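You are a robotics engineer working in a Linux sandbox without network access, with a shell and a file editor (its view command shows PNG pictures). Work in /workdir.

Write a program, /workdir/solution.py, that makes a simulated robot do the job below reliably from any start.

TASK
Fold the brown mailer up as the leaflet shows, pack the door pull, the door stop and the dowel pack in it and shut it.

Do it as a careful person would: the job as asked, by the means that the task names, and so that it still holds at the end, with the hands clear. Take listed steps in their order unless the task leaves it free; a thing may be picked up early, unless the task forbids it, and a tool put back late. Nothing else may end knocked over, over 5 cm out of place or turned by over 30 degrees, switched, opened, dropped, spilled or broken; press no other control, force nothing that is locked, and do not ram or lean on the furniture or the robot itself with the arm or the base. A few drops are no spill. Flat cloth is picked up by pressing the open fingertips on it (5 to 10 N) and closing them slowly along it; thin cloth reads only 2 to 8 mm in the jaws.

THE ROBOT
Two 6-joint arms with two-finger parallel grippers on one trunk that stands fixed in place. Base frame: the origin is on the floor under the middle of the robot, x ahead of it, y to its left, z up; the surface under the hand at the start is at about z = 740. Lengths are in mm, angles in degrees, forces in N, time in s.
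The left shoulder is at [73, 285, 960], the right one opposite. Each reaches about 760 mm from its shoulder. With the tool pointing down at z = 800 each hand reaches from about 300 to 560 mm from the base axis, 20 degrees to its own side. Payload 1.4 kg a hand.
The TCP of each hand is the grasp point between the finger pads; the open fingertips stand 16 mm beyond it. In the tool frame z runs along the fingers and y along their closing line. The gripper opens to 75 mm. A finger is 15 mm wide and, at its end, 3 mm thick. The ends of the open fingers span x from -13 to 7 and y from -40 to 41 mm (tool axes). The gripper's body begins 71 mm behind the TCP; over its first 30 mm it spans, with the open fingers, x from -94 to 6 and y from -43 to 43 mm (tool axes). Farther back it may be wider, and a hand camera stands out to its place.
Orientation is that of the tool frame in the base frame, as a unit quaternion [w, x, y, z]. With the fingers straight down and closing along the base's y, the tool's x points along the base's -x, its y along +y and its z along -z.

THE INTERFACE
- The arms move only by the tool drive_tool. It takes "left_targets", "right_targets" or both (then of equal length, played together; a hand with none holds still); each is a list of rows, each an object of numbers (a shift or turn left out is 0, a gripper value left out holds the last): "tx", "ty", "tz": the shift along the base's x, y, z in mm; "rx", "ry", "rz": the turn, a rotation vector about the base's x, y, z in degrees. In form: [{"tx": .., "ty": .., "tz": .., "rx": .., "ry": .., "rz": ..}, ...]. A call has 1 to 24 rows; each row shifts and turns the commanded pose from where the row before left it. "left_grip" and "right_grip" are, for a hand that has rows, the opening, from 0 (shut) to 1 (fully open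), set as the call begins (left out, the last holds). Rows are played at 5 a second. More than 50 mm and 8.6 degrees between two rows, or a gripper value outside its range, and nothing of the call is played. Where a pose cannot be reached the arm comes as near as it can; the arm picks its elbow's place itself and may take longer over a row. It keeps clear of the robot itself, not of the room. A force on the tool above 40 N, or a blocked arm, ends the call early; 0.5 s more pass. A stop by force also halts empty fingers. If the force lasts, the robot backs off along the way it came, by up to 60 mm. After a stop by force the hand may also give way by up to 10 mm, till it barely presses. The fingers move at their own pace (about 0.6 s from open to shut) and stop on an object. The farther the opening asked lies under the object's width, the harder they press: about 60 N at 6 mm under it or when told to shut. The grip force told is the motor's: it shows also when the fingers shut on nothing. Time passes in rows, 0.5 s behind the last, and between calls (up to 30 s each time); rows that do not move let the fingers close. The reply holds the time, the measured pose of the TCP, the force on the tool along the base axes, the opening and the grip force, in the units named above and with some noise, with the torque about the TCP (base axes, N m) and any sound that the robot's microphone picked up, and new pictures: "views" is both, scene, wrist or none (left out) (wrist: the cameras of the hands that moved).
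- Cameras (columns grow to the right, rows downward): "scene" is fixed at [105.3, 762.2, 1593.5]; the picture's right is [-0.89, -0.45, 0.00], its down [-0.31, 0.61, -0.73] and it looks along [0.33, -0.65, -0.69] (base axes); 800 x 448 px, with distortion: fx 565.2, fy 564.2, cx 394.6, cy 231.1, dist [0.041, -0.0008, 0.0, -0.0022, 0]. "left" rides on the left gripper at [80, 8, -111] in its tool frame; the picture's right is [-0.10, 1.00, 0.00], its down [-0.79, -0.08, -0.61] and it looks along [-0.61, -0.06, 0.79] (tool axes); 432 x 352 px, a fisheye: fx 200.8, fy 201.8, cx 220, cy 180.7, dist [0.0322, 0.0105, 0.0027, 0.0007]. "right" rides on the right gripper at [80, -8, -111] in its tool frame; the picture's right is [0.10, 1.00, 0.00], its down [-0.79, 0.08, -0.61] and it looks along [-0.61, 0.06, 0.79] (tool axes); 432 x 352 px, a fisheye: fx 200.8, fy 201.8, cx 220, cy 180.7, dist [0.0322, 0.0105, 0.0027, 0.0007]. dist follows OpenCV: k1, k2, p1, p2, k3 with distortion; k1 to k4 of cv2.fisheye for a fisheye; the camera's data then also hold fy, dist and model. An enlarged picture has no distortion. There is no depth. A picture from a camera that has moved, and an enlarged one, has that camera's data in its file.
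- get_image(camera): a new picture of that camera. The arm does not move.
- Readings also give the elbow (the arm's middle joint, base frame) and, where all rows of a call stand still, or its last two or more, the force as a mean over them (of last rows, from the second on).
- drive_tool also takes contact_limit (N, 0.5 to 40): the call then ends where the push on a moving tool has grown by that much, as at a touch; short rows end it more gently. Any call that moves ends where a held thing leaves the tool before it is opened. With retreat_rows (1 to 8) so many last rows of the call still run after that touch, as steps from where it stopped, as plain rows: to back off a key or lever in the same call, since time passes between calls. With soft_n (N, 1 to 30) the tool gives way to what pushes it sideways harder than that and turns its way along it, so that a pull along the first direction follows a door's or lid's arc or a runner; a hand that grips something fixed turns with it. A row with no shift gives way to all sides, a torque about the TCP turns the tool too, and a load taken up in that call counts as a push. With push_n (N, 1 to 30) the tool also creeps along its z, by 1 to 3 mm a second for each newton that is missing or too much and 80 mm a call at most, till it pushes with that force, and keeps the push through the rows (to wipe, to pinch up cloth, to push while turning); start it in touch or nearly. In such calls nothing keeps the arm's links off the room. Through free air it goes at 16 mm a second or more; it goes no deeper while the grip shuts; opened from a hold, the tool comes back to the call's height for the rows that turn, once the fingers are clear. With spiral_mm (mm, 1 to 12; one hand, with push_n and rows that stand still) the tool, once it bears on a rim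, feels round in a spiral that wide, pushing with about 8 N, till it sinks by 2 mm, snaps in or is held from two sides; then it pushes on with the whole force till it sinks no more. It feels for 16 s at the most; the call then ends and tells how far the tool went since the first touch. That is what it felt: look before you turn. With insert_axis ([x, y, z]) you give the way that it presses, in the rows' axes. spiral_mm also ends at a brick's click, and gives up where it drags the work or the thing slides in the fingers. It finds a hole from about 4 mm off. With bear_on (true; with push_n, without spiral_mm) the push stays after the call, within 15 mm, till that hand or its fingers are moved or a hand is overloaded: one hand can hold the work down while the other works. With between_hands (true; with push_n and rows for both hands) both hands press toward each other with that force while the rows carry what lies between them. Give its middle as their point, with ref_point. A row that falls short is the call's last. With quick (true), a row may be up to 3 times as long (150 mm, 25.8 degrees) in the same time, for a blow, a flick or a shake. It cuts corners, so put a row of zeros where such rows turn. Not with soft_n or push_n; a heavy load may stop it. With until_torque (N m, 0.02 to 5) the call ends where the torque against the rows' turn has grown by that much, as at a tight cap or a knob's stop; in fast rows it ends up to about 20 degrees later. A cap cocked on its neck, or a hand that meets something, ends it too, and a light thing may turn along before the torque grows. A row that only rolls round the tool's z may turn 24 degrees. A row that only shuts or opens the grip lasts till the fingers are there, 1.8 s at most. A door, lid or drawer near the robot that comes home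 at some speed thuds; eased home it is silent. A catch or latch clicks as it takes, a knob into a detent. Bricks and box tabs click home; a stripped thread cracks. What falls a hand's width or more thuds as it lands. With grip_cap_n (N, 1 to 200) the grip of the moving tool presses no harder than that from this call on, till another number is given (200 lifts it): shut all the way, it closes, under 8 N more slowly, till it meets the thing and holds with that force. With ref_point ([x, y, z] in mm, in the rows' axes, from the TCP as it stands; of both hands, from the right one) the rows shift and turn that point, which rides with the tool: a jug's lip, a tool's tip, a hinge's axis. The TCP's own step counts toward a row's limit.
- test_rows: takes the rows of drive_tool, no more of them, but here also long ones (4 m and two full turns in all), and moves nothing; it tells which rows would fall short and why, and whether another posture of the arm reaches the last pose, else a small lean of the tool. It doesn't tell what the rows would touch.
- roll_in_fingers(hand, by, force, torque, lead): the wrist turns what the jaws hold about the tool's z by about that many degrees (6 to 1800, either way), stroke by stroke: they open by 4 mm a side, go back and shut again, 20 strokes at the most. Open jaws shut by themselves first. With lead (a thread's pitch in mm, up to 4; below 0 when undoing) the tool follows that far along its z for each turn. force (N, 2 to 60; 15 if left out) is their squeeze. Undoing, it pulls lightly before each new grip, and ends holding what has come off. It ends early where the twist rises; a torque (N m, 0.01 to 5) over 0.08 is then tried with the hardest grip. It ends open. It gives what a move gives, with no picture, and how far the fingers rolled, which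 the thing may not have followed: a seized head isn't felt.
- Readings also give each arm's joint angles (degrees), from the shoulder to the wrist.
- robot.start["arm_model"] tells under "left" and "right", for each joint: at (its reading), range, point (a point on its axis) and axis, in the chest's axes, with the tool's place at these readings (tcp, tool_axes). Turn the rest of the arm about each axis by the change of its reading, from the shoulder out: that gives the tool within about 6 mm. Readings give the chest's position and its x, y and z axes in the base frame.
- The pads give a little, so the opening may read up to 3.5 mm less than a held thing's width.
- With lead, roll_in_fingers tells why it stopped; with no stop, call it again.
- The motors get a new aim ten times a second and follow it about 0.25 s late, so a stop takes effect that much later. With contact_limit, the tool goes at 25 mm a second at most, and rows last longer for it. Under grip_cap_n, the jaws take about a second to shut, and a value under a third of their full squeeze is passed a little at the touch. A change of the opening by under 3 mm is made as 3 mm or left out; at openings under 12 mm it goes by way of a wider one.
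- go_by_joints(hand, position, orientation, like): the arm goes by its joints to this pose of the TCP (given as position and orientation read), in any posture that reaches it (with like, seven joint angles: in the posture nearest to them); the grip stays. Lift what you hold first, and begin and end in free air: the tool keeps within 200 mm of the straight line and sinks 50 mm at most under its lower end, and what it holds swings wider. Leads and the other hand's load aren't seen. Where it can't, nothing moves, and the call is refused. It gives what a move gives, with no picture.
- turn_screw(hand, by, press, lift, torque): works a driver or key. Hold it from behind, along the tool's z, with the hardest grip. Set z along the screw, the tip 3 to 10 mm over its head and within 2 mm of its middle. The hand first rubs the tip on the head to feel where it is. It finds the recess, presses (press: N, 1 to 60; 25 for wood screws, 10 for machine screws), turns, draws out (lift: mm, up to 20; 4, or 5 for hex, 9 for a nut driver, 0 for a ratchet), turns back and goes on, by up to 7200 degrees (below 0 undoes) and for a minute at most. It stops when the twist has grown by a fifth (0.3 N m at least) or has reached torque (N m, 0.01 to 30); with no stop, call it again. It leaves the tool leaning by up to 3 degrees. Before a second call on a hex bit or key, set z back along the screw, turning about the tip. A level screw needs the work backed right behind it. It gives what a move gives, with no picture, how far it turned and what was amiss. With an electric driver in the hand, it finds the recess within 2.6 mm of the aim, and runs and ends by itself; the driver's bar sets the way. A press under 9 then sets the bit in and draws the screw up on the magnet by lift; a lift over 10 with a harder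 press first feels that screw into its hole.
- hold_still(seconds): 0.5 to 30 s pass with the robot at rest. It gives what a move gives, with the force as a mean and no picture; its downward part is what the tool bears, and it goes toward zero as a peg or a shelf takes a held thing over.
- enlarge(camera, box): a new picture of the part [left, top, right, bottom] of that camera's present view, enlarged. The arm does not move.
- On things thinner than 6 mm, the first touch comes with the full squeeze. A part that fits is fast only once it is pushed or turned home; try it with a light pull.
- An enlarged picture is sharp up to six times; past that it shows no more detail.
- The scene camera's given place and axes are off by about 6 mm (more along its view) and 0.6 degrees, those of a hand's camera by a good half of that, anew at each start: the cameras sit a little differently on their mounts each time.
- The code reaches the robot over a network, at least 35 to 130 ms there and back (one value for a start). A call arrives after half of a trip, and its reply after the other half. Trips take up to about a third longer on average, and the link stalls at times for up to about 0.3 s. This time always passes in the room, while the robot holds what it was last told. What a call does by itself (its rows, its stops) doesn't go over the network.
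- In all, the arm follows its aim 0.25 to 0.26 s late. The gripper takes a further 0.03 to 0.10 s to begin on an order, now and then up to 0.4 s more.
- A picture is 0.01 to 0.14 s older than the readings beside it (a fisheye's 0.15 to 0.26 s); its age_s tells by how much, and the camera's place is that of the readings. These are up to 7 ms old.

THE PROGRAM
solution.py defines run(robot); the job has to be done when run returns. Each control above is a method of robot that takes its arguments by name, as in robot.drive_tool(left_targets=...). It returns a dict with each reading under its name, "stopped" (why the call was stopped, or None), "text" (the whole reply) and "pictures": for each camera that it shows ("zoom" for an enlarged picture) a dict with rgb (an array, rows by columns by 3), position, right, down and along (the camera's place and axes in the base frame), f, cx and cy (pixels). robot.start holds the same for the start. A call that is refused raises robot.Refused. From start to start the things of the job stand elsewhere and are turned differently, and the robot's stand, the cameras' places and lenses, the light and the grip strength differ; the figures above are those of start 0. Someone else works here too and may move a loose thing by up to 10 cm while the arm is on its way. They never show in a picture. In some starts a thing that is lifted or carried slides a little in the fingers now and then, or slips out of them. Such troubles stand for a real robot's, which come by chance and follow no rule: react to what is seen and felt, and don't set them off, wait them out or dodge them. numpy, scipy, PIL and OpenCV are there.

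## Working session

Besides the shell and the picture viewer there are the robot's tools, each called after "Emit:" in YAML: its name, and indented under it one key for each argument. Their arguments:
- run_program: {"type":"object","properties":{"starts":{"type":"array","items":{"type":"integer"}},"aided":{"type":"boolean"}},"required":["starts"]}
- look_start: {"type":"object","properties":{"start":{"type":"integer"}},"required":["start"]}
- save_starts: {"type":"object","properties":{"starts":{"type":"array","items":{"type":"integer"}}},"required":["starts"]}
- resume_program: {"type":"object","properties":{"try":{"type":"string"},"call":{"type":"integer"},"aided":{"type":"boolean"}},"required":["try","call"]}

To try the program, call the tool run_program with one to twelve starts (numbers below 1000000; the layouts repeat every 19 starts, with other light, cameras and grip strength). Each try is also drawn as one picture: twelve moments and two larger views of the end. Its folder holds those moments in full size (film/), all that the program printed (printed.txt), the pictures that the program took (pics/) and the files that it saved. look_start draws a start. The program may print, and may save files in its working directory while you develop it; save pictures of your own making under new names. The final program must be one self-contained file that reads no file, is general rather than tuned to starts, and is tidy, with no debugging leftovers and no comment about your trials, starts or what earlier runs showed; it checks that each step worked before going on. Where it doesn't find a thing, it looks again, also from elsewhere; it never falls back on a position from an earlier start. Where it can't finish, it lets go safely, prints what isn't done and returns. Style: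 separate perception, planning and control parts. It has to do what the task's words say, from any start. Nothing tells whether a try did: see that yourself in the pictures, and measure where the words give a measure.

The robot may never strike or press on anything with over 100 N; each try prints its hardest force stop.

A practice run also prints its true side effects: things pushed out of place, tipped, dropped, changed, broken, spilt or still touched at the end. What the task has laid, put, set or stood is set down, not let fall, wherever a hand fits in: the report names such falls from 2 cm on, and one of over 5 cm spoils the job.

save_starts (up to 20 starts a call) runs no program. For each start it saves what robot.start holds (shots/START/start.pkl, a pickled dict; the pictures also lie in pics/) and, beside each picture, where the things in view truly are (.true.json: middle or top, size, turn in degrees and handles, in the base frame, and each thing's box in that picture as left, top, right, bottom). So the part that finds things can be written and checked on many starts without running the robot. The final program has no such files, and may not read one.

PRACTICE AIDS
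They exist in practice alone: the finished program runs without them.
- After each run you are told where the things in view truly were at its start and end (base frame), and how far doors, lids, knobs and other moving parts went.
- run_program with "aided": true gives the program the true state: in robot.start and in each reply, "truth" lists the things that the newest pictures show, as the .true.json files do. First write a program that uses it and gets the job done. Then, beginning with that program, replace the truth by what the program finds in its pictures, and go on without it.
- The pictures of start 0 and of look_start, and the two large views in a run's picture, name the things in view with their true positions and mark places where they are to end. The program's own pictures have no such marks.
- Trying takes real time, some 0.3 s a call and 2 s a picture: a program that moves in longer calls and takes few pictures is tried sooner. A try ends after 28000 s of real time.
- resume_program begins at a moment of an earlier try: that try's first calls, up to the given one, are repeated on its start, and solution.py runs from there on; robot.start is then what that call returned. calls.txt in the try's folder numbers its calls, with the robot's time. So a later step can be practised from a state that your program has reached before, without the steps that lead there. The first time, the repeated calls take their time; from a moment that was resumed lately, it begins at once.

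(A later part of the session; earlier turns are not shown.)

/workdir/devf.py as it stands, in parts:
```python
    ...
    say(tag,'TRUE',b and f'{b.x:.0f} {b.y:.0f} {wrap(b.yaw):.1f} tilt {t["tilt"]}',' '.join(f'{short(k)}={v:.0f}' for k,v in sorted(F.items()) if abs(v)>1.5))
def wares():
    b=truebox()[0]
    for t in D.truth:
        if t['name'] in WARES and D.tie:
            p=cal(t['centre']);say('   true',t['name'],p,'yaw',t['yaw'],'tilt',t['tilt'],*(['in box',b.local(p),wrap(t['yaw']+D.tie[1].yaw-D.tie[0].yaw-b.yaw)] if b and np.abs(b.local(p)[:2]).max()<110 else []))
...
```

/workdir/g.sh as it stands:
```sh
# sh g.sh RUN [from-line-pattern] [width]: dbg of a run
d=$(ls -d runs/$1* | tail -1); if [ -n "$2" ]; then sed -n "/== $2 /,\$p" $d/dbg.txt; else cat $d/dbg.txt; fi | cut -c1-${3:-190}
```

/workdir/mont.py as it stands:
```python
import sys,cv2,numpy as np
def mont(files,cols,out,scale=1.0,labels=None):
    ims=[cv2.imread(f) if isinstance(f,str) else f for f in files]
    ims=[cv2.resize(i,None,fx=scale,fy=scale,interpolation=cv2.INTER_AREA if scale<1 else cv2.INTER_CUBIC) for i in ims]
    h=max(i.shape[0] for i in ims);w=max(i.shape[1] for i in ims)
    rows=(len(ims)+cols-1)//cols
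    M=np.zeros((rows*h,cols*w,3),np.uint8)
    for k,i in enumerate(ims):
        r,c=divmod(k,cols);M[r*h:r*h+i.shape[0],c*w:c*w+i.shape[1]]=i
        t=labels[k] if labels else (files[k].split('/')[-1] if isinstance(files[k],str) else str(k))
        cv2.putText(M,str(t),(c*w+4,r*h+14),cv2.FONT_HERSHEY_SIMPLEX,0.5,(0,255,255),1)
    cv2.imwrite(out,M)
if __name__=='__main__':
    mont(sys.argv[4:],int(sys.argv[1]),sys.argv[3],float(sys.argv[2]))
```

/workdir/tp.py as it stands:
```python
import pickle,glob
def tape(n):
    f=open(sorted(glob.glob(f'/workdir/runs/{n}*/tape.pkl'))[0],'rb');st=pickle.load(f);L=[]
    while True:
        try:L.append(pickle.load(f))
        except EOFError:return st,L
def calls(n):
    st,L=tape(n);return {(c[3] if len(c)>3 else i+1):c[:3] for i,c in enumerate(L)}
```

Emit:
run_program:
  starts: [13,0,2,10,16]
  aided: true

```text
start 13: the program ran to its end; ended at 1017 s after 412 calls; force stops 0; side effects: none; picture: runs/087_start13/film.png
truly, at the start (base frame, mm): brown mailer middle [391.0, -43.0, 741.0], turned -131.0 degrees; door pull middle [493.0, 400.0, 748.0], turned -93.0 degrees; brown mailer inside top [394.0, -46.0, 743.0], turned -131.0 degrees; door stop middle [296.0, -409.0, 748.0], turned -58.0 degrees; dowel pack middle [652.0, -384.0, 748.0], turned -60.0 degrees; brown mailer front wall middle [315.0, 23.0, 741.0], turned to 0.0 degrees (shut 90.0, open 0.0); brown mailer right front ear middle [228.0, -78.0, 741.0], turned to -0.0 degrees (shut 90.0, open 0.0); brown mailer right wall top middle [268.0, -182.0, 741.0], turned to 0.0 degrees (shut 90.0, open 0.0); brown mailer right outer wall middle [295.0, -152.0, 741.0], turned to 0.0 degrees (shut 90.0, open 0.0); brown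 mailer right inner wall middle [242.0, -211.0, 741.0], turned to 0.0 degrees (shut 90.0, open 0.0); brown mailer left front ear middle [405.0, 123.0, 741.0], turned to -0.0 degrees (shut 90.0, open 0.0); brown mailer right back ear middle [377.0, -209.0, 741.0], turned to 0.0 degrees (shut 90.0, open 0.0); brown mailer left outer wall middle [486.0, 66.0, 741.0], turned to 0.0 degrees (shut 90.0, open 0.0); brown mailer back wall middle [466.0, -109.0, 741.0], turned to -0.0 degrees (shut 90.0, open 0.0); brown mailer right lid wing middle [458.0, -268.0, 741.0], turned to 0.0 degrees (shut 90.0, open 0.0); brown mailer left wall top middle [513.0, 96.0, 741.0], turned to 0.0 degrees (shut 90.0, open 0.0)
truly, at the end (base frame, mm): brown mailer middle [443.0, -22.0, 741.0], turned -92.0 degrees; door pull middle [458.0, 493.0, 748.0], turned 55.0 degrees; brown mailer inside top [447.0, -22.0, 743.0], turned -92.0 degrees; door stop middle [296.0, -409.0, 748.0], turned -58.0 degrees; dowel pack middle [652.0, -384.0, 748.0], turned -60.0 degrees; brown mailer right inner wall middle [436.0, -246.0, 742.0], turned to -0.0 degrees (shut 90.0, open 0.0); brown mailer right wall top middle [437.0, -207.0, 742.0], turned to 0.1 degrees (shut 90.0, open 0.0); brown mailer left inner wall middle [449.0, 202.0, 742.0], turned to -0.0 degrees (shut 90.0, open 0.0); brown mailer right front ear middle [399.0, -128.0, 780.0], turned to 85.9 degrees (shut 90.0, open 0.0); brown mailer right outer wall middle [438.0, -167.0, 741.0], turned to -0.0 degrees (shut 90.0, open 0.0); brown mailer right lid wing middle [516.0, -149.0, 877.0], turned to 0.0 degrees (shut 90.0, open 0.0); brown mailer left wall top middle [448.0, 163.0, 742.0], turned to -0.0 degrees (shut 90.0, open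 0.0)
truly, parts that move: brown mailer front wall turns from 90 (shut) to 0 (open) degrees: 0 at the start, 0 to 138.5 on the way, 81.9 at the end; brown mailer right front ear turns from 90 (shut) to 0 (open) degrees: -0 at the start, -7 to 146.7 on the way, 85.9 at the end; brown mailer right wall top turns from 90 (shut) to 0 (open) degrees: 0 at the start, -0.1 to 0.1 on the way, 0.1 at the end; brown mailer right outer wall turns from 90 (shut) to 0 (open) degrees: 0 at the start, 0 to 0.6 on the way, -0 at the end; brown mailer right inner wall turns from 90 (shut) to 0 (open) degrees: 0 at the start, -0.1 to 0 on the way, -0 at the end; brown mailer left front ear turns from 90 (shut) to 0 (open) degrees: -0 at the start, -7 to 146.3 on the way, 85.7 at the end; brown mailer right back ear turns from 90 (shut) to 0 (open) degrees: 0 at the start, -72.7 to 156.3 on the way, 91.6 at the end; brown mailer left outer wall turns from 90 (shut) to 0 (open) degrees: 0 at the start, 0 to 0.4 on the way, 0.1 at the end
Stopped, because the fingers missed the card. Not done: roll the left side wall over; click the left tabs home; roll the right side wall over; click the right tabs home; pack the door pull; pack the door stop; pack the dowel pack; shut the lid.

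start 0: the program ran to its end; ended at 604 s after 262 calls; force stops 0; side effects: fittings right inner is still touched; picture: runs/087_start0/film.png
truly, at the start (base frame, mm): brown mailer middle [299.0, -92.0, 741.0], turned -79.0 degrees; door pull middle [461.0, 186.0, 748.0], turned -121.0 degrees; brown mailer inside top [303.0, -91.0, 743.0], turned -79.0 degrees; door stop middle [433.0, -444.0, 748.0], turned -87.0 degrees; dowel pack middle [536.0, -273.0, 748.0], turned 114.0 degrees; brown mailer left outer wall middle [271.0, 51.0, 741.0], turned to 0.0 degrees (shut 90.0, open 0.0); brown mailer left wall top middle [263.0, 90.0, 741.0], turned to 0.0 degrees (shut 90.0, open 0.0); brown mailer left front ear middle [176.0, 20.0, 741.0], turned to -0.0 degrees (shut 90.0, open 0.0); brown mailer left back ear middle [370.0, 59.0, 741.0], turned to 0.0 degrees (shut 90.0, open 0.0); brown mailer left inner wall middle [255.0, 128.0, 741.0], turned to 0.0 degrees (shut 90.0, open 0.0); brown mailer front wall middle [201.0, -111.0, 741.0], turned to 0.0 degrees (shut 90.0, open 0.0); brown mailer back wall middle [398.0, -72.0, 741.0], turned to -0.0 degrees (shut 90.0, open 0.0); brown mailer right outer wall middle [328.0, -234.0, 741.0], turned to -0.0 degrees (shut 90.0, open 0.0); brown mailer right wall top middle [336.0, -273.0, 741.0], turned to 0.0 degrees (shut 90.0, open 0.0); brown mailer right inner wall middle [344.0, -311.0, 741.0], turned to 0.0 degrees (shut 90.0, open 0.0); brown mailer right front ear middle [229.0, -242.0, 741.0], turned to -0.0 degrees (shut 90.0, open 0.0)
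truly, at the end (base frame, mm): brown mailer middle [348.0, 20.0, 741.0], turned -161.0 degrees; door pull middle [453.0, 479.0, 748.0], turned -6.0 degrees; brown mailer inside top [349.0, 16.0, 743.0], turned -161.0 degrees; door stop middle [433.0, -444.0, 748.0], turned -87.0 degrees; dowel pack middle [339.0, -459.0, 748.0], turned 119.0 degrees; brown mailer right lid wing middle [254.0, -89.0, 875.0], turned to 0.9 degrees (shut 90.0, open 0.0); brown mailer tuck flap middle [380.0, -71.0, 967.0], turned to -0.2 degrees (shut 90.0, open 0.0); brown mailer right back ear middle [256.0, -98.0, 779.0], turned to -45.1 degrees (shut 90.0, open 0.0); brown mailer lid middle [372.0, -48.0, 875.0], turned to -20.9 degrees (shut 90.0, open 0.0); brown mailer front wall middle [321.0, 99.0, 772.0], turned to 57.5 degrees (shut 90.0, open 0.0)
truly, parts that move: brown mailer left outer wall turns from 90 (shut) to 0 (open) degrees: 0 at the start, 0 to 0.1 on the way, 0 at the end; brown mailer left wall top turns from 90 (shut) to 0 (open) degrees: 0 at the start, 0 to 0 on the way, -0 at the end; brown mailer left front ear turns from 90 (shut) to 0 (open) degrees: -0 at the start, -0 to 0.1 on the way, 0.1 at the end; brown mailer left back ear turns from 90 (shut) to 0 (open) degrees: 0 at the start, -78.8 to 0 on the way, -45.2 at the end; brown mailer left inner wall turns from 90 (shut) to 0 (open) degrees: 0 at the start, 0 to 0 on the way, 0 at the end; brown mailer front wall turns from 90 (shut) to 0 (open) degrees: 0 at the start, 0 to 101.7 on the way, 57.5 at the end; brown mailer back wall turns from 90 (shut) to 0 (open) degrees: -0 at the start, -0.1 to 163.7 on the way, 127.8 at the end; brown mailer right outer wall turns from 90 (shut) to 0 (open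) degrees: -0 at the start, -0 to 0.2 on the way, 0 at the end
Stopped, because a move was cut short. Not done: fold the front wall up; fold the right back ear in; fold the right front ear in; fold the left back ear in; fold the left front ear in; roll the left side wall over; click the left tabs home; roll the right side wall over; click the right tabs home; pack the door pull; pack the door stop; pack the dowel pack; shut the lid.

start 2: the program ran to its end; ended at 328 s after 162 calls; force stops 0; side effects: none; picture: runs/087_start2/film.png
truly, at the start (base frame, mm): brown mailer middle [381.0, -34.0, 741.0], turned 21.0 degrees; door pull middle [468.0, 334.0, 748.0], turned 106.0 degrees; brown mailer inside top [380.0, -30.0, 743.0], turned 21.0 degrees; door stop middle [218.0, -373.0, 748.0], turned -53.0 degrees; dowel pack middle [570.0, -373.0, 748.0], turned -101.0 degrees; brown mailer left front ear middle [293.0, -175.0, 741.0], turned to -0.0 degrees (shut 90.0, open 0.0); brown mailer left back ear middle [220.0, 9.0, 741.0], turned to 0.0 degrees (shut 90.0, open 0.0); brown mailer back wall middle [344.0, 60.0, 741.0], turned to -0.0 degrees (shut 90.0, open 0.0); brown mailer left lid wing middle [192.0, 107.0, 741.0], turned to 0.0 degrees (shut 90.0, open 0.0); brown mailer lid middle [308.0, 152.0, 741.0], turned to -0.0 degrees (shut 90.0, open 0.0); brown mailer front wall middle [418.0, -128.0, 741.0], turned to 0.0 degrees (shut 90.0, open 0.0); brown mailer left outer wall middle [246.0, -87.0, 741.0], turned to 0.0 degrees (shut 90.0, open 0.0); brown mailer left wall top middle [209.0, -102.0, 741.0], turned to 0.0 degrees (shut 90.0, open 0.0); brown mailer left inner wall middle [172.0, -116.0, 741.0],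 turned to 0.0 degrees (shut 90.0, open 0.0); brown mailer tuck flap middle [274.0, 240.0, 741.0], turned to -0.0 degrees (shut 90.0, open 0.0); brown mailer right back ear middle [470.0, 107.0, 741.0], turned to 0.0 degrees (shut 90.0, open 0.0)
truly, at the end (base frame, mm): brown mailer middle [504.0, -148.0, 742.0], turned -7.0 degrees; door pull middle [393.0, 456.0, 748.0], turned -5.0 degrees; brown mailer inside top [504.0, -144.0, 743.0], turned -7.0 degrees; door stop middle [218.0, -373.0, 748.0], turned -53.0 degrees; dowel pack middle [466.0, -522.0, 748.0], turned -29.0 degrees; brown mailer left front ear middle [358.0, -229.0, 742.0], turned to 0.0 degrees (shut 90.0, open 0.0); brown mailer front wall middle [491.0, -247.0, 742.0], turned to -0.0 degrees (shut 90.0, open 0.0); brown mailer left wall top middle [320.0, -124.0, 742.0], turned to -0.0 degrees (shut 90.0, open 0.0); brown mailer left inner wall middle [281.0, -119.0, 742.0], turned to 0.0 degrees (shut 90.0, open 0.0); brown mailer left outer wall middle [360.0, -129.0, 742.0], turned to 0.0 degrees (shut 90.0, open 0.0)
truly, parts that move: brown mailer left front ear turns from 90 (shut) to 0 (open) degrees: -0 at the start, -0 to -0 on the way, 0 at the end; brown mailer left back ear turns from 90 (shut) to 0 (open) degrees: 0 at the start, 0 to 0.2 on the way, 0.2 at the end; brown mailer back wall turns from 90 (shut) to 0 (open) degrees: -0 at the start, -0 to -0 on the way, 0 at the end; brown mailer left lid wing turns from 90 (shut) to 0 (open) degrees: 0 at the start, 0 to 0.1 on the way, 0.1 at the end; brown mailer lid turns from 90 (shut) to 0 (open) degrees: -0 at the start, -0 to -0 on the way, 0 at the end; brown mailer front wall turns from 90 (shut) to 0 (open) degrees: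 0 at the start, -0.1 to 0 on the way, -0 at the end; brown mailer left outer wall turns from 90 (shut) to 0 (open) degrees: 0 at the start, 0 to 0 on the way, 0 at the end; brown mailer left wall top turns from 90 (shut) to 0 (open) degrees: 0 at the start, 0 to 0 on the way, -0 at the end
Stopped, because the mailer cannot be made out. Not done: slide the mailer into reach; lift the front wall; lift the back wall; fold the back wall up; fold the front wall up; fold the right back ear in; fold the right front ear in; fold the left back ear in; fold the left front ear in; roll the left side wall over; click the left tabs home; roll the right side wall over; click the right tabs home; pack the door pull; pack the door stop; pack the dowel pack; shut the lid.

start 10: the program ran to its end; ended at 1117 s after 451 calls; force stops 0; side effects: none; picture: runs/087_start10/film.png
truly, at the start (base frame, mm): brown mailer middle [464.0, 186.0, 741.0], turned 154.0 degrees; door pull middle [502.0, 425.0, 748.0], turned -131.0 degrees; brown mailer inside top [462.0, 183.0, 743.0], turned 154.0 degrees; door stop middle [545.0, -324.0, 748.0], turned -153.0 degrees; dowel pack middle [394.0, -235.0, 748.0], turned 30.0 degrees; brown mailer right outer wall middle [334.0, 250.0, 741.0], turned to -0.0 degrees (shut 90.0, open 0.0); brown mailer right wall top middle [298.0, 268.0, 741.0], turned to 0.0 degrees (shut 90.0, open 0.0); brown mailer tuck flap middle [333.0, -78.0, 741.0], turned to -0.0 degrees (shut 90.0, open 0.0); brown mailer right back ear middle [300.0, 157.0, 741.0], turned to 0.0 degrees (shut 90.0, open 0.0); brown mailer right inner wall middle [263.0, 285.0, 741.0], turned to 0.0 degrees (shut 90.0, open 0.0); brown mailer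 right lid wing middle [264.0, 62.0, 741.0], turned to 0.0 degrees (shut 90.0, open 0.0); brown mailer lid middle [375.0, 7.0, 741.0], turned to -0.0 degrees (shut 90.0, open 0.0); brown mailer right front ear middle [388.0, 334.0, 741.0], turned to -0.0 degrees (shut 90.0, open 0.0); brown mailer back wall middle [419.0, 96.0, 741.0], turned to -0.0 degrees (shut 90.0, open 0.0); brown mailer front wall middle [508.0, 276.0, 741.0], turned to 0.0 degrees (shut 90.0, open 0.0); brown mailer left lid wing middle [487.0, -48.0, 741.0], turned to 0.0 degrees (shut 90.0, open 0.0)
truly, at the end (base frame, mm): brown mailer middle [446.0, -24.0, 741.0], turned -93.0 degrees; door pull middle [347.0, 451.0, 748.0], turned -31.0 degrees; brown mailer inside top [450.0, -24.0, 743.0], turned -93.0 degrees; door stop middle [490.0, -456.0, 748.0], turned 159.0 degrees; dowel pack middle [350.0, -406.0, 748.0], turned -51.0 degrees; brown mailer left front ear middle [411.0, 93.0, 780.0], turned to 69.9 degrees (shut 90.0, open 0.0); brown mailer front wall middle [377.0, -20.0, 777.0], turned to 82.8 degrees (shut 90.0, open 0.0); brown mailer left outer wall middle [454.0, 121.0, 742.0], turned to 0.2 degrees (shut 90.0, open 0.0); brown mailer left lid wing middle [531.0, 96.0, 877.0], turned to -0.1 degrees (shut 90.0, open 0.0); brown mailer left wall top middle [456.0, 161.0, 742.0], turned to -0.0 degrees (shut 90.0, open 0.0); brown mailer lid middle [524.0, -28.0, 876.0], turned to 0.1 degrees (shut 90.0, open 0.0); brown mailer left back ear middle [537.0, 99.0, 775.0], turned to -36.1 degrees (shut 90.0, open 0.0); brown mailer back wall middle [514.0, -28.0, 778.0], turned to 84.1 degrees (shut 90.0, open 0.0); brown mailer left inner wall middle [458.0, 200.0, 742.0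], turned to -0.0 degrees (shut 90.0, open 0.0); brown mailer right front ear middle [400.0, -127.0, 780.0], turned to 88.4 degrees (shut 90.0, open 0.0); brown mailer tuck flap middle [533.0, -29.0, 971.0], turned to 0.4 degrees (shut 90.0, open 0.0)
truly, parts that move: brown mailer right outer wall turns from 90 (shut) to 0 (open) degrees: -0 at the start, -0 to 0.6 on the way, 0 at the end; brown mailer right wall top turns from 90 (shut) to 0 (open) degrees: 0 at the start, -0.1 to 0.1 on the way, 0.1 at the end; brown mailer tuck flap turns from 90 (shut) to 0 (open) degrees: -0 at the start, -0 to 0.4 on the way, 0.4 at the end; brown mailer right back ear turns from 90 (shut) to 0 (open) degrees: 0 at the start, -72.7 to 8 on the way, -36.1 at the end; brown mailer right inner wall turns from 90 (shut) to 0 (open) degrees: 0 at the start, 0 to 0 on the way, 0 at the end; brown mailer right lid wing turns from 90 (shut) to 0 (open) degrees: 0 at the start, 0 to 0.2 on the way, 0.2 at the end; brown mailer lid turns from 90 (shut) to 0 (open) degrees: -0 at the start, -1.1 to 4.1 on the way, 0.1 at the end; brown mailer right front ear turns from 90 (shut) to 0 (open) degrees: -0 at the start, -9.9 to 150.5 on the way, 88.4 at the end

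start 16: the program ran to its end; ended at 496 s after 219 calls; force stops 0; side effects: none; picture: runs/087_start16/film.png
truly, at the start (base frame, mm): brown mailer middle [493.0, -71.0, 741.0], turned 154.0 degrees; door pull middle [527.0, 212.0, 748.0], turned -147.0 degrees; brown mailer inside top [491.0, -75.0, 743.0], turned 154.0 degrees; door stop middle [488.0, -489.0, 748.0], turned -29.0 degrees; dowel pack middle [620.0, -494.0, 748.0], turned -170.0 degrees; brown mailer right inner wall middle [292.0, 28.0, 741.0], turned to -0.0 degrees (shut 90.0, open 0.0); brown mailer right wall top middle [327.0, 10.0, 741.0], turned to 0.0 degrees (shut 90.0, open 0.0); brown mailer right outer wall middle [363.0, -7.0, 741.0], turned to -0.0 degrees (shut 90.0, open 0.0); brown mailer right back ear middle [329.0, -101.0, 741.0], turned to 0.0 degrees (shut 90.0, open 0.0); brown mailer right front ear middle [417.0, 77.0, 741.0], turned to -0.0 degrees (shut 90.0, open 0.0); brown mailer right lid wing middle [293.0, -196.0, 741.0], turned to 0.0 degrees (shut 90.0, open 0.0); brown mailer back wall middle [449.0, -161.0, 741.0], turned to -0.0 degrees (shut 90.0, open 0.0); brown mailer tuck flap middle [363.0, -336.0, 741.0], turned to -0.0 degrees (shut 90.0, open 0.0); brown mailer front wall middle [537.0, 19.0, 741.0], turned to 0.0 degrees (shut 90.0, open 0.0); brown mailer lid middle [405.0, -250.0, 741.0], turned to -0.0 degrees (shut 90.0, open 0.0)
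truly, at the end (base frame, mm): brown mailer middle [493.0, -71.0, 741.0], turned 154.0 degrees; door pull middle [527.0, 212.0, 748.0], turned -147.0 degrees; brown mailer inside top [491.0, -75.0, 743.0], turned 154.0 degrees; door stop middle [488.0, -489.0, 748.0], turned -29.0 degrees; dowel pack middle [620.0, -494.0, 748.0], turned -170.0 degrees; brown mailer tuck flap middle [363.0, -336.0, 741.0], turned to -0.0 degrees (shut 90.0, open 0.0); brown mailer lid middle [405.0, -250.0, 741.0], turned to -0.0 degrees (shut 90.0, open 0.0); brown mailer right lid wing middle [293.0, -196.0, 741.0], turned to 0.0 degrees (shut 90.0, open 0.0); brown mailer left lid wing middle [517.0, -305.0, 741.0], turned to 0.0 degrees (shut 90.0, open 0.0); brown mailer back wall middle [449.0, -161.0, 741.0], turned to -0.0 degrees (shut 90.0, open 0.0); brown mailer right back ear middle [329.0, -101.0, 741.0], turned to 0.0 degrees (shut 90.0, open 0.0)
truly, parts that move: brown mailer right inner wall turns from 90 (shut) to 0 (open) degrees: -0 at the start, -0 to -0 on the way, -0 at the end; brown mailer right wall top turns from 90 (shut) to 0 (open) degrees: 0 at the start, 0 to 0 on the way, 0 at the end; brown mailer right outer wall turns from 90 (shut) to 0 (open) degrees: -0 at the start, -0 to -0 on the way, -0 at the end; brown mailer right back ear turns from 90 (shut) to 0 (open) degrees: 0 at the start, 0 to 0 on the way, 0 at the end; brown mailer right front ear turns from 90 (shut) to 0 (open) degrees: -0 at the start, -0 to -0 on the way, -0 at the end; brown mailer right lid wing turns from 90 (shut) to 0 (open) degrees: 0 at the start, 0 to 0 on the way, 0 at the end; brown mailer back wall turns from 90 (shut) to 0 (open) degrees: -0 at the start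, -0 to -0 on the way, -0 at the end; brown mailer tuck flap turns from 90 (shut) to 0 (open) degrees: -0 at the start, -0 to -0 on the way, -0 at the end
Stopped, because the door pull is not to be found. Not done: move the door pull out of the way; move the door stop out of the way; move the dowel pack out of the way; slide the mailer into reach; lift the front wall; lift the back wall; fold the back wall up; fold the front wall up; fold the right back ear in; fold the right front ear in; fold the left back ear in; fold the left front ear in; roll the left side wall over; click the left tabs home; roll the right side wall over; click the right tabs home; pack the door pull; pack the door stop; pack the dowel pack; shut the lid.
```

```bash
cd /workdir; ls -d runs/087*; sed -i 's/^def wares():/def wares():/' devf.py; sh g.sh 087_start13 7 170 | grep -v '   true '
```

```text
runs/087_start0
runs/087_start10
runs/087_start13
runs/087_start16
runs/087_start2
[197] == 7 lift the back wall  t=437 cpu=14
[199] see q 0.95 391 -43 -131 d [-0.9 -0.4] 0.1 front=17(15)
[213] see q 0.95 392 -41 -132 d [-2.7  1. ] 0.5 front=17(15) back=23(21)
[213] == 8 fold the back wall up  t=473 cpu=15
[217] see q 0.94 391 -40 -132 d [-2.3 -0.5] 0.4 front=14(15) back=23(21)
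[220] see q 0.86 391 -45 -132 d [2.  2.2] -0.0 front=14(15) back=21(21)
[232] see q 0.62 389 -41 -131 d [-4.3  0.4] 1.1 front=14(15) back=82(95) Rbe=-20(-35) Lbe=-4
[232] == 9 fold the front wall up  t=543 cpu=18
[235] see q 0.81 387 -43 -131 d [-2.3 -1.2] 0.9 front=14(15) back=83(81) tuck=-2(24) Rbe=-31(-34) Lbe=-8
[244] see q 0.86 393 -47 -134 d [-0.7  2.6] 0.4 front=70(81) back=82(82) tuck=-2(24) Rbe=-32 Lbe=-8(-34)
[244] SETBACK the front wall did not stay up ['fold_front_wall:2203']
[244]  l tip [ -5.1 -74.9 201.3] err [-2.7  0.8 -2.8] [-0.1  0.1 -0.3] gap 0.0
[244]  r tip [401.2 189.9 217.2] err [-1.9 -0.8 -2.8] [-0.2  0.5 -0.1] gap 0.0
[245]  TRUE 390 -46 -134.4 tilt 0 back=82 front=81 Lbe=-34 tuck=24
[254] see q 0.87 395 -45 -134 d [-4.1  2.7] 0.3 front=83(81) back=81(82) tuck=22(24) Rbe=-34(-34) Lbe=-9
[254] == 10 fold the right back ear in  t=600 cpu=21
[258] see q 0.79 394 -45 -134 d [-3.6  1.5] 0.4 front=83(81) back=81(82) tuck=27(24) Rbe=-34 Lbe=-16(-34)
[266] see q 0.98 424 -1 -105 d [-1.7 -0.5] 1.1 front=88(86) back=81(82) tuck=27(24) Rbe=-32 Lbe=-16(-34)
[275] see q 1.00 423 -1 -105 d [-1.3 -0.5] 1.1 front=89(86) back=80(81) tuck=28(24) Rbe=92 Lbe=-16(-34)
[275] == 11 fold the right front ear in  t=670 cpu=26
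[280] see q 0.84 439 23 -88 d [-0.6  2.2] 1.2 front=84(83) back=81(82) tuck=28(24) Rbe=92 Lbe=-16(-34)
[288] see q 0.86 440 24 -88 d [-1.  2.] 0.4 front=81(83) back=82(82) tuck=28(24) Rfe=86(86) Rbe=92 Lbe=-16(-34)
[288] == 12 fold the left back ear in  t=706 cpu=27
[294] see q 0.94 441 23 -88 d [-0.8  3.5] 0.1 front=79(82) back=82(82) tuck=27(24) Rfe=86(86) Rbe=92(92) Lbe=-16
[296] see q 0.80 440 24 -88 d [-1.6  2.3] 0.1 front=80(82) back=83(82) tuck=28(24) Rfe=86(86) Rbe=92(92) Lbe=-16
[304] see q 0.88 423 -6 -75 d [0.7 0.9] -0.3 front=85(87) back=82(82) tuck=28(24) Rfe=86(86) Rbe=92(92) Lbe=-17
[312] see q 0.79 423 -7 -75 d [1.5 0.6] -0.4 front=84(87) back=82(83) tuck=28(24) Rfe=86(86) Rbe=92(92) Lbe=79
[312] == 13 fold the left front ear in  t=769 cpu=29
[317] see q 0.90 441 -20 -92 d [0.  1.1] 0.2 front=86(88) back=82(84) tuck=28(24) Rfe=86(86) Rbe=92(92) Lbe=79
[325] see q 0.90 441 -19 -92 d [-0.   1.5] 0.3 front=86(89) back=82(84) tuck=28(24) Rfe=86(86) Rbe=92(92) Lfe=86(86) Lbe=80
[325] == 14 roll the left side wall over  t=804 cpu=30
[330] see q 0.92 440 -20 -92 d [0.7 0.8] -0.3 front=85(88) back=82(84) tuck=28(24) Rfe=86(86) Rbe=92(92) Lfe=86(86) Lbe=80
[332] SETBACK the fingers missed the card ['roll_side:2280', 'right_back_wall:2259', 'nip:1827']
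[332]  l tip [-112.6   30.8   48.2] err [-0.3  2.9 -2.6] [ 0.  -0.  -0.6] gap 0.0
[332]  r tip [ 54.8 -67.8  44.7] err [ 4.4 -5.1 -4.6] [-0.5 -0.9  0.1] gap 2.6
[333]  TRUE 440 -19 -91.4 tilt 0 back=84 front=88 Lbe=-36 Lfe=86 Rbe=92 Rfe=86
[344] see q 0.98 446 -21 -91 d [-0.6  3.6] 0.8 front=85(82) back=84(84) tuck=26(24) Rfe=87(86) Rbe=88(92) Lfe=82(86) Lbe=80 Lo=-5 Lt=5 Li=9
[346] see q 0.46 0.95 442 -19 -91 d [-2.3 -0.2] 0.7 front=84(82) back=84(84) tuck=27(24) Rfe=87(86) Rbe=90(92) Lfe=82(86) Lbe=81 Lo=-4 Lt=5 Li=9
[354] see q 0.94 432 -27 -93 d [0.1 1.3] 0.6 front=85(88) back=83(84) tuck=27(24) Rfe=87(86) Rbe=90(92) Lfe=84(86) Lbe=81 Lo=-4 Lt=5 Li=9
[356] SETBACK the fingers missed the card ['roll_side:2280', 'right_back_wall:2259', 'nip:1827']
[356]  l tip [-112.7   30.4   48.4] err [-0.8  3.4 -1.7] [ 0.  -0.2 -0.5] gap 0.0
[356]  r tip [ 55.1 -69.3  43. ] err [  6.1 -10.6  -6.4] [-2.  -1.2  0.2] gap 2.6
[357]  TRUE 431 -26 -93.4 tilt 0 back=84 front=88 Lbe=-34 Lfe=86 Rbe=92 Rfe=86
[368] see q 0.97 439 -28 -91 d [-0.3  3.3] 0.3 front=85(82) back=85(85) tuck=26(24) Rfe=91(86) Rbe=88(92) Lfe=82(86) Lbe=81 Lo=-4 Li=10
[370] see q 0.45 0.97 435 -26 -91 d [-2. -0.] 0.1 front=84(82) back=85(85) tuck=26(24) Rfe=87(86) Rbe=90(92) Lfe=81(86) Lbe=81 Lo=-4 Li=10
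[377] see q 0.93 438 -23 -93 d [-0.6  0.7] 0.4 front=85(87) back=84(85) tuck=26(24) Rfe=87(86) Rbe=91(92) Lfe=82(86) Lbe=82 Lo=-4 Li=10
[379] SETBACK the fingers missed the card ['roll_side:2280', 'right_back_wall:2259', 'nip:1827']
[379]  l tip [-111.2   28.9   46.4] err [ 0.   2.7 -3.3] [ 0.2 -0.3 -0.5] gap 0.0
[379]  r tip [ 57.5 -68.2  44.9] err [ 4.4 -3.4 -4.5] [-1.2 -1.  -0.2] gap 2.8
[380]  TRUE 438 -23 -93.4 tilt 0 back=85 front=87 Lbe=-33 Lfe=86 Rbe=92 Rfe=86
[391] see q 0.97 442 -24 -92 d [-0.6  2. ] 0.8 front=79(82) back=85(85) tuck=25(24) Rfe=83(86) Rbe=88(92) Lfe=87(86) Lbe=82 Li=8
[393] see q 0.85 440 -24 -92 d [-0.8  0.3] 0.7 front=89(82) back=86(85) tuck=22(24) Rfe=87(86) Rbe=89(92) Rw=-4(0) Lfe=81(86) Lbe=83 Lo=-5 Li=15 Lw=-4
[400] see q 0.94 441 -21 -93 d [-0.1  1. ] -0.2 front=84(86) back=85(84) tuck=22(24) Rfe=87(86) Rbe=90(92) Lfe=83(86) Lbe=83 Lo=-5 Li=15 Lw=-5(0)
[402] SETBACK the fingers missed the card ['roll_side:2280', 'right_back_wall:2259', 'nip:1827']
[402]  l tip [-111.    29.2   46.8] err [-0.7  3.5 -2.6] [ 0.3 -0.3 -0.5] gap 0.0
[402]  r tip [ 56.2 -69.2  46.8] err [ 1.8 -1.8 -2.6] [-0.6 -0.2  0. ] gap 2.8
[403]  TRUE 440 -21 -92.4 tilt 0 back=84 front=86 Lbe=-33 Lfe=86 Rbe=92 Rfe=86
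[412] END t=1017
```

```bash
cd /workdir; sh g.sh 087_start13 5 150 | grep -v '   true ' | sed -n '/== 7/q;p' | grep -v ' tip '; echo; sh g.sh 087_start0 5 170 | grep -v '   true '
```

```text
[181] == 5 slide the mailer into reach  t=398 cpu=13
[184] see q 0.98 391 -41 -131 d [-2.2  0. ] 0.2 
[184] == 6 lift the front wall  t=405 cpu=14
[186] see q 0.98 390 -40 -131 d [-2.6 -1.4] 0.1 
[197] see q 0.99 392 -43 -131 d [-2.5  0.4] 0.1 front=21(15)

[99] == 5 slide the mailer into reach  t=214 cpu=9
[101] see q 0.95 301 -107 -83 d [0.2 0.4] 0.2 
[105] see q 1.00 303 -107 -83 d [0.  2.4] 0.1 
[111] see q 1.00 371 -68 -120 d [-3.4  0.8] -0.8 
[115] see q 0.99 371 -71 -120 d [-0.5  2.3] -0.6 
[121] see q 1.00 387 -52 -127 d [-1.8  0.6] -0.6 
[121] == 6 lift the front wall  t=269 cpu=10
[123] see q 0.98 385 -51 -128 d [-1.  -1.6] -0.6 
[137] see q 0.97 386 -51 -128 d [-0.8  2.1] -0.0 front=26(32)
[137] == 7 lift the back wall  t=301 cpu=10
[139] see q 0.97 383 -52 -128 d [1.5 0.8] 0.2 front=31(32)
[153] see q 0.99 386 -49 -128 d [-1.2 -2.1] -0.4 base=19 front=30(32) back=20(20)
[153] == 8 fold the back wall up  t=337 cpu=11
[157] see q 0.99 386 -50 -128 d [ 0.5 -1.6] -0.4 base=19 front=30(32) back=20(20)
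[160] see q 0.62 393 -54 -128 d [  1.8 -13.4] -6.0 front=30(21) back=22(21)
[163] SETBACK the left arm cannot reach there ['fold_back_wall:2157', 'travel:1121']
[163]  l tip [  6.3 -80.6  58.7] err [2.3 4.5 0.7] [ 0.4 -0.6 -0.2] gap 0.5
[163]  r tip [55.  29.7 53.8] err [-2.3 -6.7  6.7] [-1.3  0.4  0.2] gap 0.0
[164]  TRUE 404 -56 -122.9 tilt 0 back=135 front=25
[176] see q 0.21 0.89 360 -36 -137 d [12.3  1.4] -0.6 front=33(25) back=195(99) lid=5(2)
[176] == 9 fold the front wall up  t=397 cpu=16
[179] see q 0.69 365 -29 -138 d [0.2 1.7] -0.1 front=28(26) back=171(133) lid=9(3) Rfe=-6(0) Rbe=-8(-1)
[188] NOT SEEN q 0.16 0.44 365 -29 -138 d [-5.4 32.3] 21.9 front=82(49) back=171(97) lid=9(-17) Rfe=-6(0) Rbe=-8(-45) Lbe=1(-45)
[190] NOT SEEN q 0.14 0.43 365 -29 -138 d [-5.4 32.3] 21.9 front=82(49) back=171(97) lid=9(-17) Rfe=-6(0) Rbe=-8(-45) Lbe=1(-45)
[192] NOT SEEN q 0.13 0.41 365 -29 -138 d [-5.4 32.3] 21.9 front=82(49) back=171(97) lid=9(-17) Rfe=-6(0) Rbe=-8(-45)
[192] SETBACK the mailer cannot be made out ['fold_front_wall:2203', 'inspect:1799']
[192]  l tip [   2.4 -132.7  163.3] err [0.5 0.5 2.1] [ 0.4 -0.3 -0.2] gap 0.5
[192]  r tip [378.7 251.1 222.3] err [-2.2  0.1  2.3] [ 0.4  0.4 -0.6] gap 0.0
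[193]  TRUE 349 -0 -159.9 tilt 0 back=97 front=49 lid=-17 Rbe=-45
[202] NOT SEEN q 0.17 0.44 365 -29 -138 d [-5.4 32.3] 21.9 front=82(49) back=171(114) lid=9(-17) Rfe=-6(0) Rbe=-8(-45) Lbe=1(-45)
[204] see q 0.16 0.59 337 -5 -160 d [13.   0.2] -0.1 front=8(49) back=171(114) lid=9(-17) Rbe=-8(-45) Lfe=8 Lbe=1(-45)
[207] see q 0.03 0.55 335 -26 -156 d [16.2  1.3] -1.4 front=13(49) back=171(149) lid=9(-14) Rbe=-8(-45) Lfe=8(0)
[207] SETBACK the mailer is not where it was ['fold_front_wall:2187', 'glance:1807']
[207]  l tip [ -77.8 -173.6    1.6] err [ 2.1 -1.1 -3.4] [-0.3 -0.4 -0.1] gap 0.5
[207]  r tip [ 45.4 -25.1  71.3] err [0.7 2.6 1.3] [ 0.5 -0.3 -0.2] gap 0.0
[208]  TRUE 349 -18 -154.9 tilt 0 back=149 front=49 lid=-14 Rbe=-45
[218] NOT SEEN q 0.48 0.31 335 -26 -156 d [17.6  2. ] -0.4 front=13(49) back=171(119) lid=9(-17) Rbe=-8(-45) Lfe=8 Lbe=1(-45)
[220] see q 0.57 0.57 340 -23 -156 d [12.1  1. ] 0.1 front=3(49) back=171(120) lid=9(-16) Rbe=-8(-45) Lfe=8 Lbe=1(-45)
[223] see q 0.54 0.56 345 -26 -155 d [ 7.3 -0.7] -1.2 front=12(48) back=171(144) lid=9(-17) Rbe=-8(-45) Lfe=8(0)
[232] NOT SEEN q 0.27 0.39 345 -26 -155 d [17.4 22.4] 8.8 front=82(58) back=171(96) lid=9(-21) Rbe=-8(-45) Lfe=8(0)
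[234] NOT SEEN q 0.36 0.37 345 -26 -155 d [17.4 22.4] 8.8 front=82(58) back=171(96) lid=9(-21) Rbe=-8(-45) Lfe=8
[236] NOT SEEN q 0.27 0.30 345 -26 -155 d [17.4 22.4] 8.8 front=82(58) back=171(96) lid=9(-21) Rbe=-8(-45) Lfe=8(0)
[236] SETBACK the mailer cannot be made out ['fold_front_wall:2203', 'inspect:1799']
[236]  l tip [  37.7 -127.4  164.2] err [0.4 0.5 2.9] [ 0.6 -0.4 -0.1] gap 0.5
[236]  r tip [271.8 362.4 221.5] err [-1.7 -0.1  1.5] [ 0.5  0.3 -0.2] gap 0.0
[237]  TRUE 356 0 -163.9 tilt 0 back=96 front=58 lid=-21 Rbe=-45
[246] NOT SEEN q 0.18 0.43 345 -26 -155 d [17.4 22.4] 8.8 front=82(58) back=171(118) lid=9(-20) Rbe=-8(-45) Lfe=8 Lbe=1(-45)
[248] see q 0.23 0.56 328 -8 -164 d [28.9  0.5] -0.1 front=53(58) back=171(118) lid=9(-20) Rbe=-8(-45) Lfe=6 Lbe=1(-45)
[251] see q 0.52 0.59 328 -8 -164 d [29.1  1.2] -0.3 front=15(58) back=171(140) lid=9(-21) Rbe=-8(-45) Lfe=7(0)
[252] STOP None ["right hand out of reach, approached as far as the arm can: row 5 (row 5: the arm would meet the robot's body; short by 9.0 mm and 0.0 degrees)"]
[252] SETBACK a move was cut short ['fold_front_wall:2189', 'go:1097']
[252]  l tip [ -58.3 -143.9   35.6] err [ 1.  -0.1 -3.4] [-0.3 -0.2 -0. ] gap 0.5
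[252]  r tip [47.6  9.7 34.8] err [0. 0. 0.] [0. 0. 0.] gap 0.0
[253]  TRUE 361 -2 -161.9 tilt 0 back=155 front=58 lid=-22 Rbe=-52
[262] END t=604
```

```bash
cd /workdir; sh g.sh 087_start10 2 170 | grep -v '   true ' | grep -v ' tip ' | head -75; echo; sh g.sh 087_start2 2 170 | grep -v '   true '| grep -v ' tip ' | head -24; echo;  sh g.sh 087_start16 0 260 | head -14
```

```text
[69] == 2 move the door pull out of the way  t=153 cpu=6
[73] ware not seen
[96] ware door pull 497 433 -132 lie 0 d [8.4 0.6] -1.4
[96] transfer left door pull cost 36 end 1 tilt 10 lean 0 put 0 to 328 455 -30
[110] == 3 move the door stop out of the way  t=247 cpu=8
[113] ware door stop 547 -323 -152 lie 0 d [ 7.3 -4.6] 0.5
[113] transfer right door stop cost 9 end 1 tilt 18 lean 0 put 0 to 492 -457 160
[125] == 4 move the dowel pack out of the way  t=282 cpu=9
[127] ware dowel pack 392 -234 -150 lie 0 d [ 4.  -1.7] 179.5
[127] transfer right dowel pack cost 10 end 1 tilt 18 lean 0 put 0 to 351 -406 130
[133] STOP stopped in row 7 (right hand): the held thing left the tool; the commanded pose is now the measured one []
[133] SETBACK a move was cut short ['clear_away:1943', 'park:1968', 'new:2525', 'transfer:2007', 'go:1097']
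[134]  TRUE 455 187 154.3 tilt 0 
[144] ware dowel pack 398 -234 -150 lie 0 d [ 3.1 -2.4] -179.2
[144] transfer right dowel pack cost 10 end 1 tilt 18 lean 0 put 0 to 351 -406 130
[156]  TRUE 455 187 154.3 tilt 0 
[156] == 5 slide the mailer into reach  t=340 cpu=11
[158] see q 0.98 455 187 154 d [ 0.  -0.1] 0.0 
[162] see q 0.82 455 186 154 d [0.1 0.5] 0.1 
[169] see q 0.10 0.98 404 21 -165 d [-0.6  1.6] 0.4 
[173] see q 0.99 404 21 -165 d [-0.5  1.8] 0.5 
[179] see q 0.98 416 -29 -142 d [0.7 0.2] 0.4 
[183] see q 0.99 417 -30 -142 d [0.4 1.6] 0.4 
[189] see q 0.99 419 -37 -137 d [0.5 0.8] 0.9 
[189] == 6 lift the front wall  t=428 cpu=13
[191] see q 0.96 418 -35 -137 d [-0.9 -1. ] 0.6 
[202] see q 0.98 423 -40 -137 d [-0.6  0.4] 1.0 front=25(32)
[202] == 7 lift the back wall  t=461 cpu=13
[204] see q 0.90 423 -41 -137 d [-0.2  0.9] 1.0 front=32(32)
[215] see q 0.98 424 -38 -138 d [-0.1  1.7] 0.2 front=30(32)
[215] SETBACK the back wall did not stay lifted ['lift_wall:2117']
[216]  TRUE 422 -36 -137.7 tilt 0 front=32
[225] see q 0.99 424 -38 -138 d [0.1 2.1] 0.2 front=28(32)
[227] see q 0.95 424 -38 -138 d [-0.2  2. ] 0.2 front=27(32)
[241] see q 0.99 424 -37 -138 d [-0.9  1.7] 0.0 front=27(32) back=23(21)
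[241] == 8 fold the back wall up  t=549 cpu=19
[245] see q 0.87 423 -36 -138 d [-0.5  0.6] -0.1 front=26(32) back=24(21)
[248] see q 0.93 425 -42 -138 d [2.6 3.8] 1.0 front=26(29) back=22(21)
[260] see q 0.93 423 -35 -138 d [-3.5 -0.4] 0.5 front=26(26) back=97(96) Rbe=2(-36)
[260] == 9 fold the front wall up  t=619 cpu=21
[263] see q 0.76 422 -35 -138 d [-3.3 -0.8] 0.9 front=27(26) back=96(96) Rbe=4(-36)
[273] see q 0.73 427 -41 -140 d [-1.   3.1] 0.5 front=70(82) back=91(90) Rbe=3(-36) Lbe=-0(-36)
[273] SETBACK the front wall did not stay up ['fold_front_wall:2203']
[274]  TRUE 424 -39 -140.7 tilt 0 back=90 front=82 Lbe=-36 Rbe=-36
[283] see q 0.79 429 -39 -141 d [-4.1  2.9] 0.1 front=83(82) back=91(90) Rbe=-2(-36)
[283] == 10 fold the right back ear in  t=682 cpu=26
[287] see q 0.42 0.55 420 -42 -141 d [ 4.5 -0.8] -0.2 front=82(82) back=89(90) Rbe=-4 Lbe=-13(-36)
[296] see q 0.85 424 3 -105 d [ 0.6 -1.3] 0.8 front=87(86) back=86(86) Rbe=-4 Lbe=-13(-36)
[305] see q 0.90 422 5 -104 d [-0.3 -3.3] 1.3 front=88(86) back=85(86) Rbe=84 Lbe=-13(-36)
[305] == 11 fold the right front ear in  t=755 cpu=32
[310] see q 0.78 439 20 -89 d [ 0.6 -0.4] 1.2 front=83(85) back=85(86) Rbe=84 Lbe=-13(-36)
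[318] see q 0.79 439 20 -89 d [0.3 0.3] 1.1 front=82(85) back=84(86) Rfe=89(88) Rbe=84 Lbe=-13(-36)
[318] == 12 fold the left back ear in  t=791 cpu=33
[324] see q 0.82 440 20 -89 d [0.5 1.2] 0.7 front=80(82) back=85(86) Rfe=89(88) Rbe=84(-36) Lbe=-13
[326] see q 0.74 440 20 -89 d [0.3 1.3] 0.7 front=81(82) back=85(86) Rfe=88(88) Rbe=85(-36) Lbe=-13
[335] see q 0.82 425 -3 -75 d [1.3 0.6] -0.1 front=89(86) back=84(85) Rfe=88(88) Rbe=85(-36) Lbe=-13
[343] see q 0.75 425 -4 -75 d [2.3 0.6] -0.1 front=87(85) back=84(85) Rfe=88(88) Rbe=85(-36) Lbe=81
[343] == 13 fold the left front ear in  t=857 cpu=35
[348] see q 0.93 442 -20 -91 d [1.2 2.4] 0.5 front=84(85) back=83(84) Rfe=88(88) Rbe=85(-36) Lbe=81
[356] see q 0.88 443 -21 -92 d [0.9 1.3] 0.3 front=82(85) back=83(84) Rfe=88(88) Rbe=85(-36) Lfe=88(88) Lbe=82
[356] == 14 roll the left side wall over  t=892 cpu=36
[361] see q 0.89 438 -19 -91 d [0.5 1.4] -0.3 front=86(88) back=83(84) Rfe=88(88) Rbe=86(-36) Lfe=88(88) Lbe=82
[363] SETBACK the fingers missed the card ['roll_side:2280', 'right_back_wall:2259', 'nip:1827']
[364]  TRUE 436 -18 -90.7 tilt 0 back=84 front=88 Lbe=-36 Lfe=88 Rfe=88
[375] see q 0.90 437 -18 -90 d [-0.1  0.7] 0.5 front=84(83) back=83(84) Rfe=89(88) Rbe=93(-36) Lfe=87(88) Lbe=82
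[377] see q 0.53 0.77 435 -18 -89 d [-0.4 -1.1] 1.4 front=85(83) back=81(84) tuck=5(0) Rfe=90(88) Rbe=87(-36) Lfe=87(88) Lbe=82 Lo=96 Lt=71 Li=85
[386] see q 0.75 442 -25 -92 d [2.1 3.4] 0.5 front=86(86) back=83(84) tuck=5 Rfe=90(88) Rbe=87(-36) Lfe=87(88) Lbe=82 Lo=95 Lt=71 Li=85
[386] == 15 click the left tabs home  t=963 cpu=47
[404] == 16 roll the right side wall over  t=1006 cpu=47
[411] see q 0.69 441 -27 -93 d [3.9 2.9] -0.0 front=90(83) tuck=5(0) Rfe=90(88) Rbe=88 Lfe=90(70) Lbe=90(-36) Lo=90(0) Lt=90(-0)
[413] NOT SEEN q 0.18 0.29 441 -27 -93 d [3.9 2.9] -0.0 front=90(83) tuck=5(0) Rfe=90(88) Rbe=88 Lfe=90(70) Lbe=90(-36) Lo=90(0) Lt=90(-0) Li=90(-0)
[413] SETBACK the mailer is not where it was ['roll_side:2275', 'hold_wall:2211', 'glance:1807']
[414]  TRUE 438 -23 -92.7 tilt 0 back=84 front=83 Lbe=-36 Lfe=70 Rfe=88
[424] see q 0.72 441 -23 -93 d [-0.5  2.8] -0.0 front=90(83) lid=-12(0) Rfe=86(88) Rbe=88 Ro=-6 Rt=8 Ri=9 Lfe=90(70) Lbe=90(-36) Lo=90(0) Lt=90(-0) Lw=-6(-0)
[426] NOT SEEN q 0.27 0.48 441 -23 -93 d [-0.5  2.8] -0.0 front=90(83) lid=-12(0) Rfe=86(88) Rbe=88 Ro=-6 Rt=8 Ri=9 Lfe=90(70) Lbe=90(-36) Lo=90(0) Lt=90(-0) Li=90(-0) Lw

[68] == 2 move the door pull out of the way  t=144 cpu=8
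[70] ware door pull 465 334 105 lie 0 d [-4.   4.9] -1.3
[70] transfer left door pull cost 7 end -1 tilt 18 lean 0 put 0 to 395 456 -5
[82] == 3 move the door stop out of the way  t=181 cpu=10
[82] == 4 move the dowel pack out of the way  t=181 cpu=10
[85] ware dowel pack 565 -382 80 lie 0 d [4.2 1.5] -179.4
[85] transfer right dowel pack cost 9 end 1 tilt 18 lean 0 put 0 to 458 -530 150
[99]  TRUE 375 -39 21.1 tilt 0 
[99] == 5 slide the mailer into reach  t=217 cpu=11
[101] see q 1.00 376 -40 21 d [ 1.1 -1.3] -0.1 
[105] see q 1.00 376 -40 21 d [ 0.9 -1.9] 0.0 
[110] SETBACK the left arm finds no free way ['slide_blank:2049', 'rest:1170', 'travel:1153']
[111]  TRUE 498 -153 -6.9 tilt 0 
[122] NOT SEEN q 0.17 0.29 382 -148 -93 d [-115.4   -9.2] -85.7 
[124] NOT SEEN q 0.14 0.18 382 -148 -93 d [-115.4   -9.2] -85.7 
[126] NOT SEEN q 0.16 0.30 382 -148 -93 d [-115.4   -9.2] -85.7 
[126] SETBACK the mailer cannot be made out ['slide_blank:2050', 'inspect:1799']
[127]  TRUE 498 -153 -6.9 tilt 0 
[136] NOT SEEN q 0.18 0.28 382 -148 -93 d [-115.4   -9.2] -85.7 
[138] NOT SEEN q 0.14 0.17 382 -148 -93 d [-115.4   -9.2] -85.7 
[140] NOT SEEN q 0.16 0.21 382 -148 -93 d [-115.4   -9.2] -85.7 
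[140] SETBACK the mailer cannot be made out ['slide_blank:2050', 'inspect:1799']
[141]  TRUE 498 -153 -6.9 tilt 0 
[150] NOT SEEN q 0.17 0.29 382 -148 -93 d [-115.4   -9.2] -85.7 

[0] == 0 find the mailer  t=0 cpu=0
[48] tie [7.5 0.7 0. ] -0.4
[48] == 1 look over the table  t=87 cpu=3
[68] spots walls(400,35,-130) ws(440,0,-90) handover(522,15,-86) tuck(582,-120,-64) Lbe(410,0,-74) Lside(440,-20,-98) Rbe(440,15,-106) Rside(470,50,-76) table [ 190. -760.] [1040.  815.] {'door pull': (540, 209), 'door stop': (492, -497), 'dowel pack': (633, -
[68] == 2 move the door pull out of the way  t=136 cpu=22
[73] ware not seen
[101] ware not seen
[101] SETBACK the door pull is not to be found ['clear_away:1941', 'within_reach:1947', 'locate:1769']
[101]  l tip [ 114.5 -242.8  124.2] err [0.5 0.5 0.9] [-0.3 -0.3 -0.2] gap 75.0
[101]  r tip [ 46.  469.3 215.2] err [-0.3 -0.1 -4.8] [-0.4 -0.2 -0.1] gap 75.0
[102]  TRUE 501 -70 153.6 tilt 0 
[102]    true door pull [536.7 212.4 748. ] yaw -147.0 tilt 0
[102]    true door stop [ 492.3 -488.3  748. ] yaw -29.0 tilt 0
[102]    true dowel pack [ 624.3 -494.3  748. ] yaw -170.0 tilt 0
```

```bash
cd /workdir; python3 - <<'EOF'
import cv2
from tp import calls
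from mont import mont
ims=[];lab=[]
for run,n in (('087_start13',245),('087_start10',274),('087_start0',164),('087_start2',111),('087_start16',102),('087_start13',333)):
    p=calls(run)[n][2]['pictures']['scene'];ims.append(p['rgb'][...,::-1].copy());lab.append(f'{run} {n}');print(p['position'],p['f'])
mont(ims,2,'tmp/m.png',0.87,lab)
EOF
```

```text
[-192.7 1287.6 2039.3] 610.6
[-124.3  798.9 1399.5] 578.9
[ 105.3  762.2 1593.5] 565.2
[ 257.5  986.3 1093.3] 610.6
[ 301.8  939.8 1875.9] 610.6
[-192.7 1287.6 2039.3] 610.6
```

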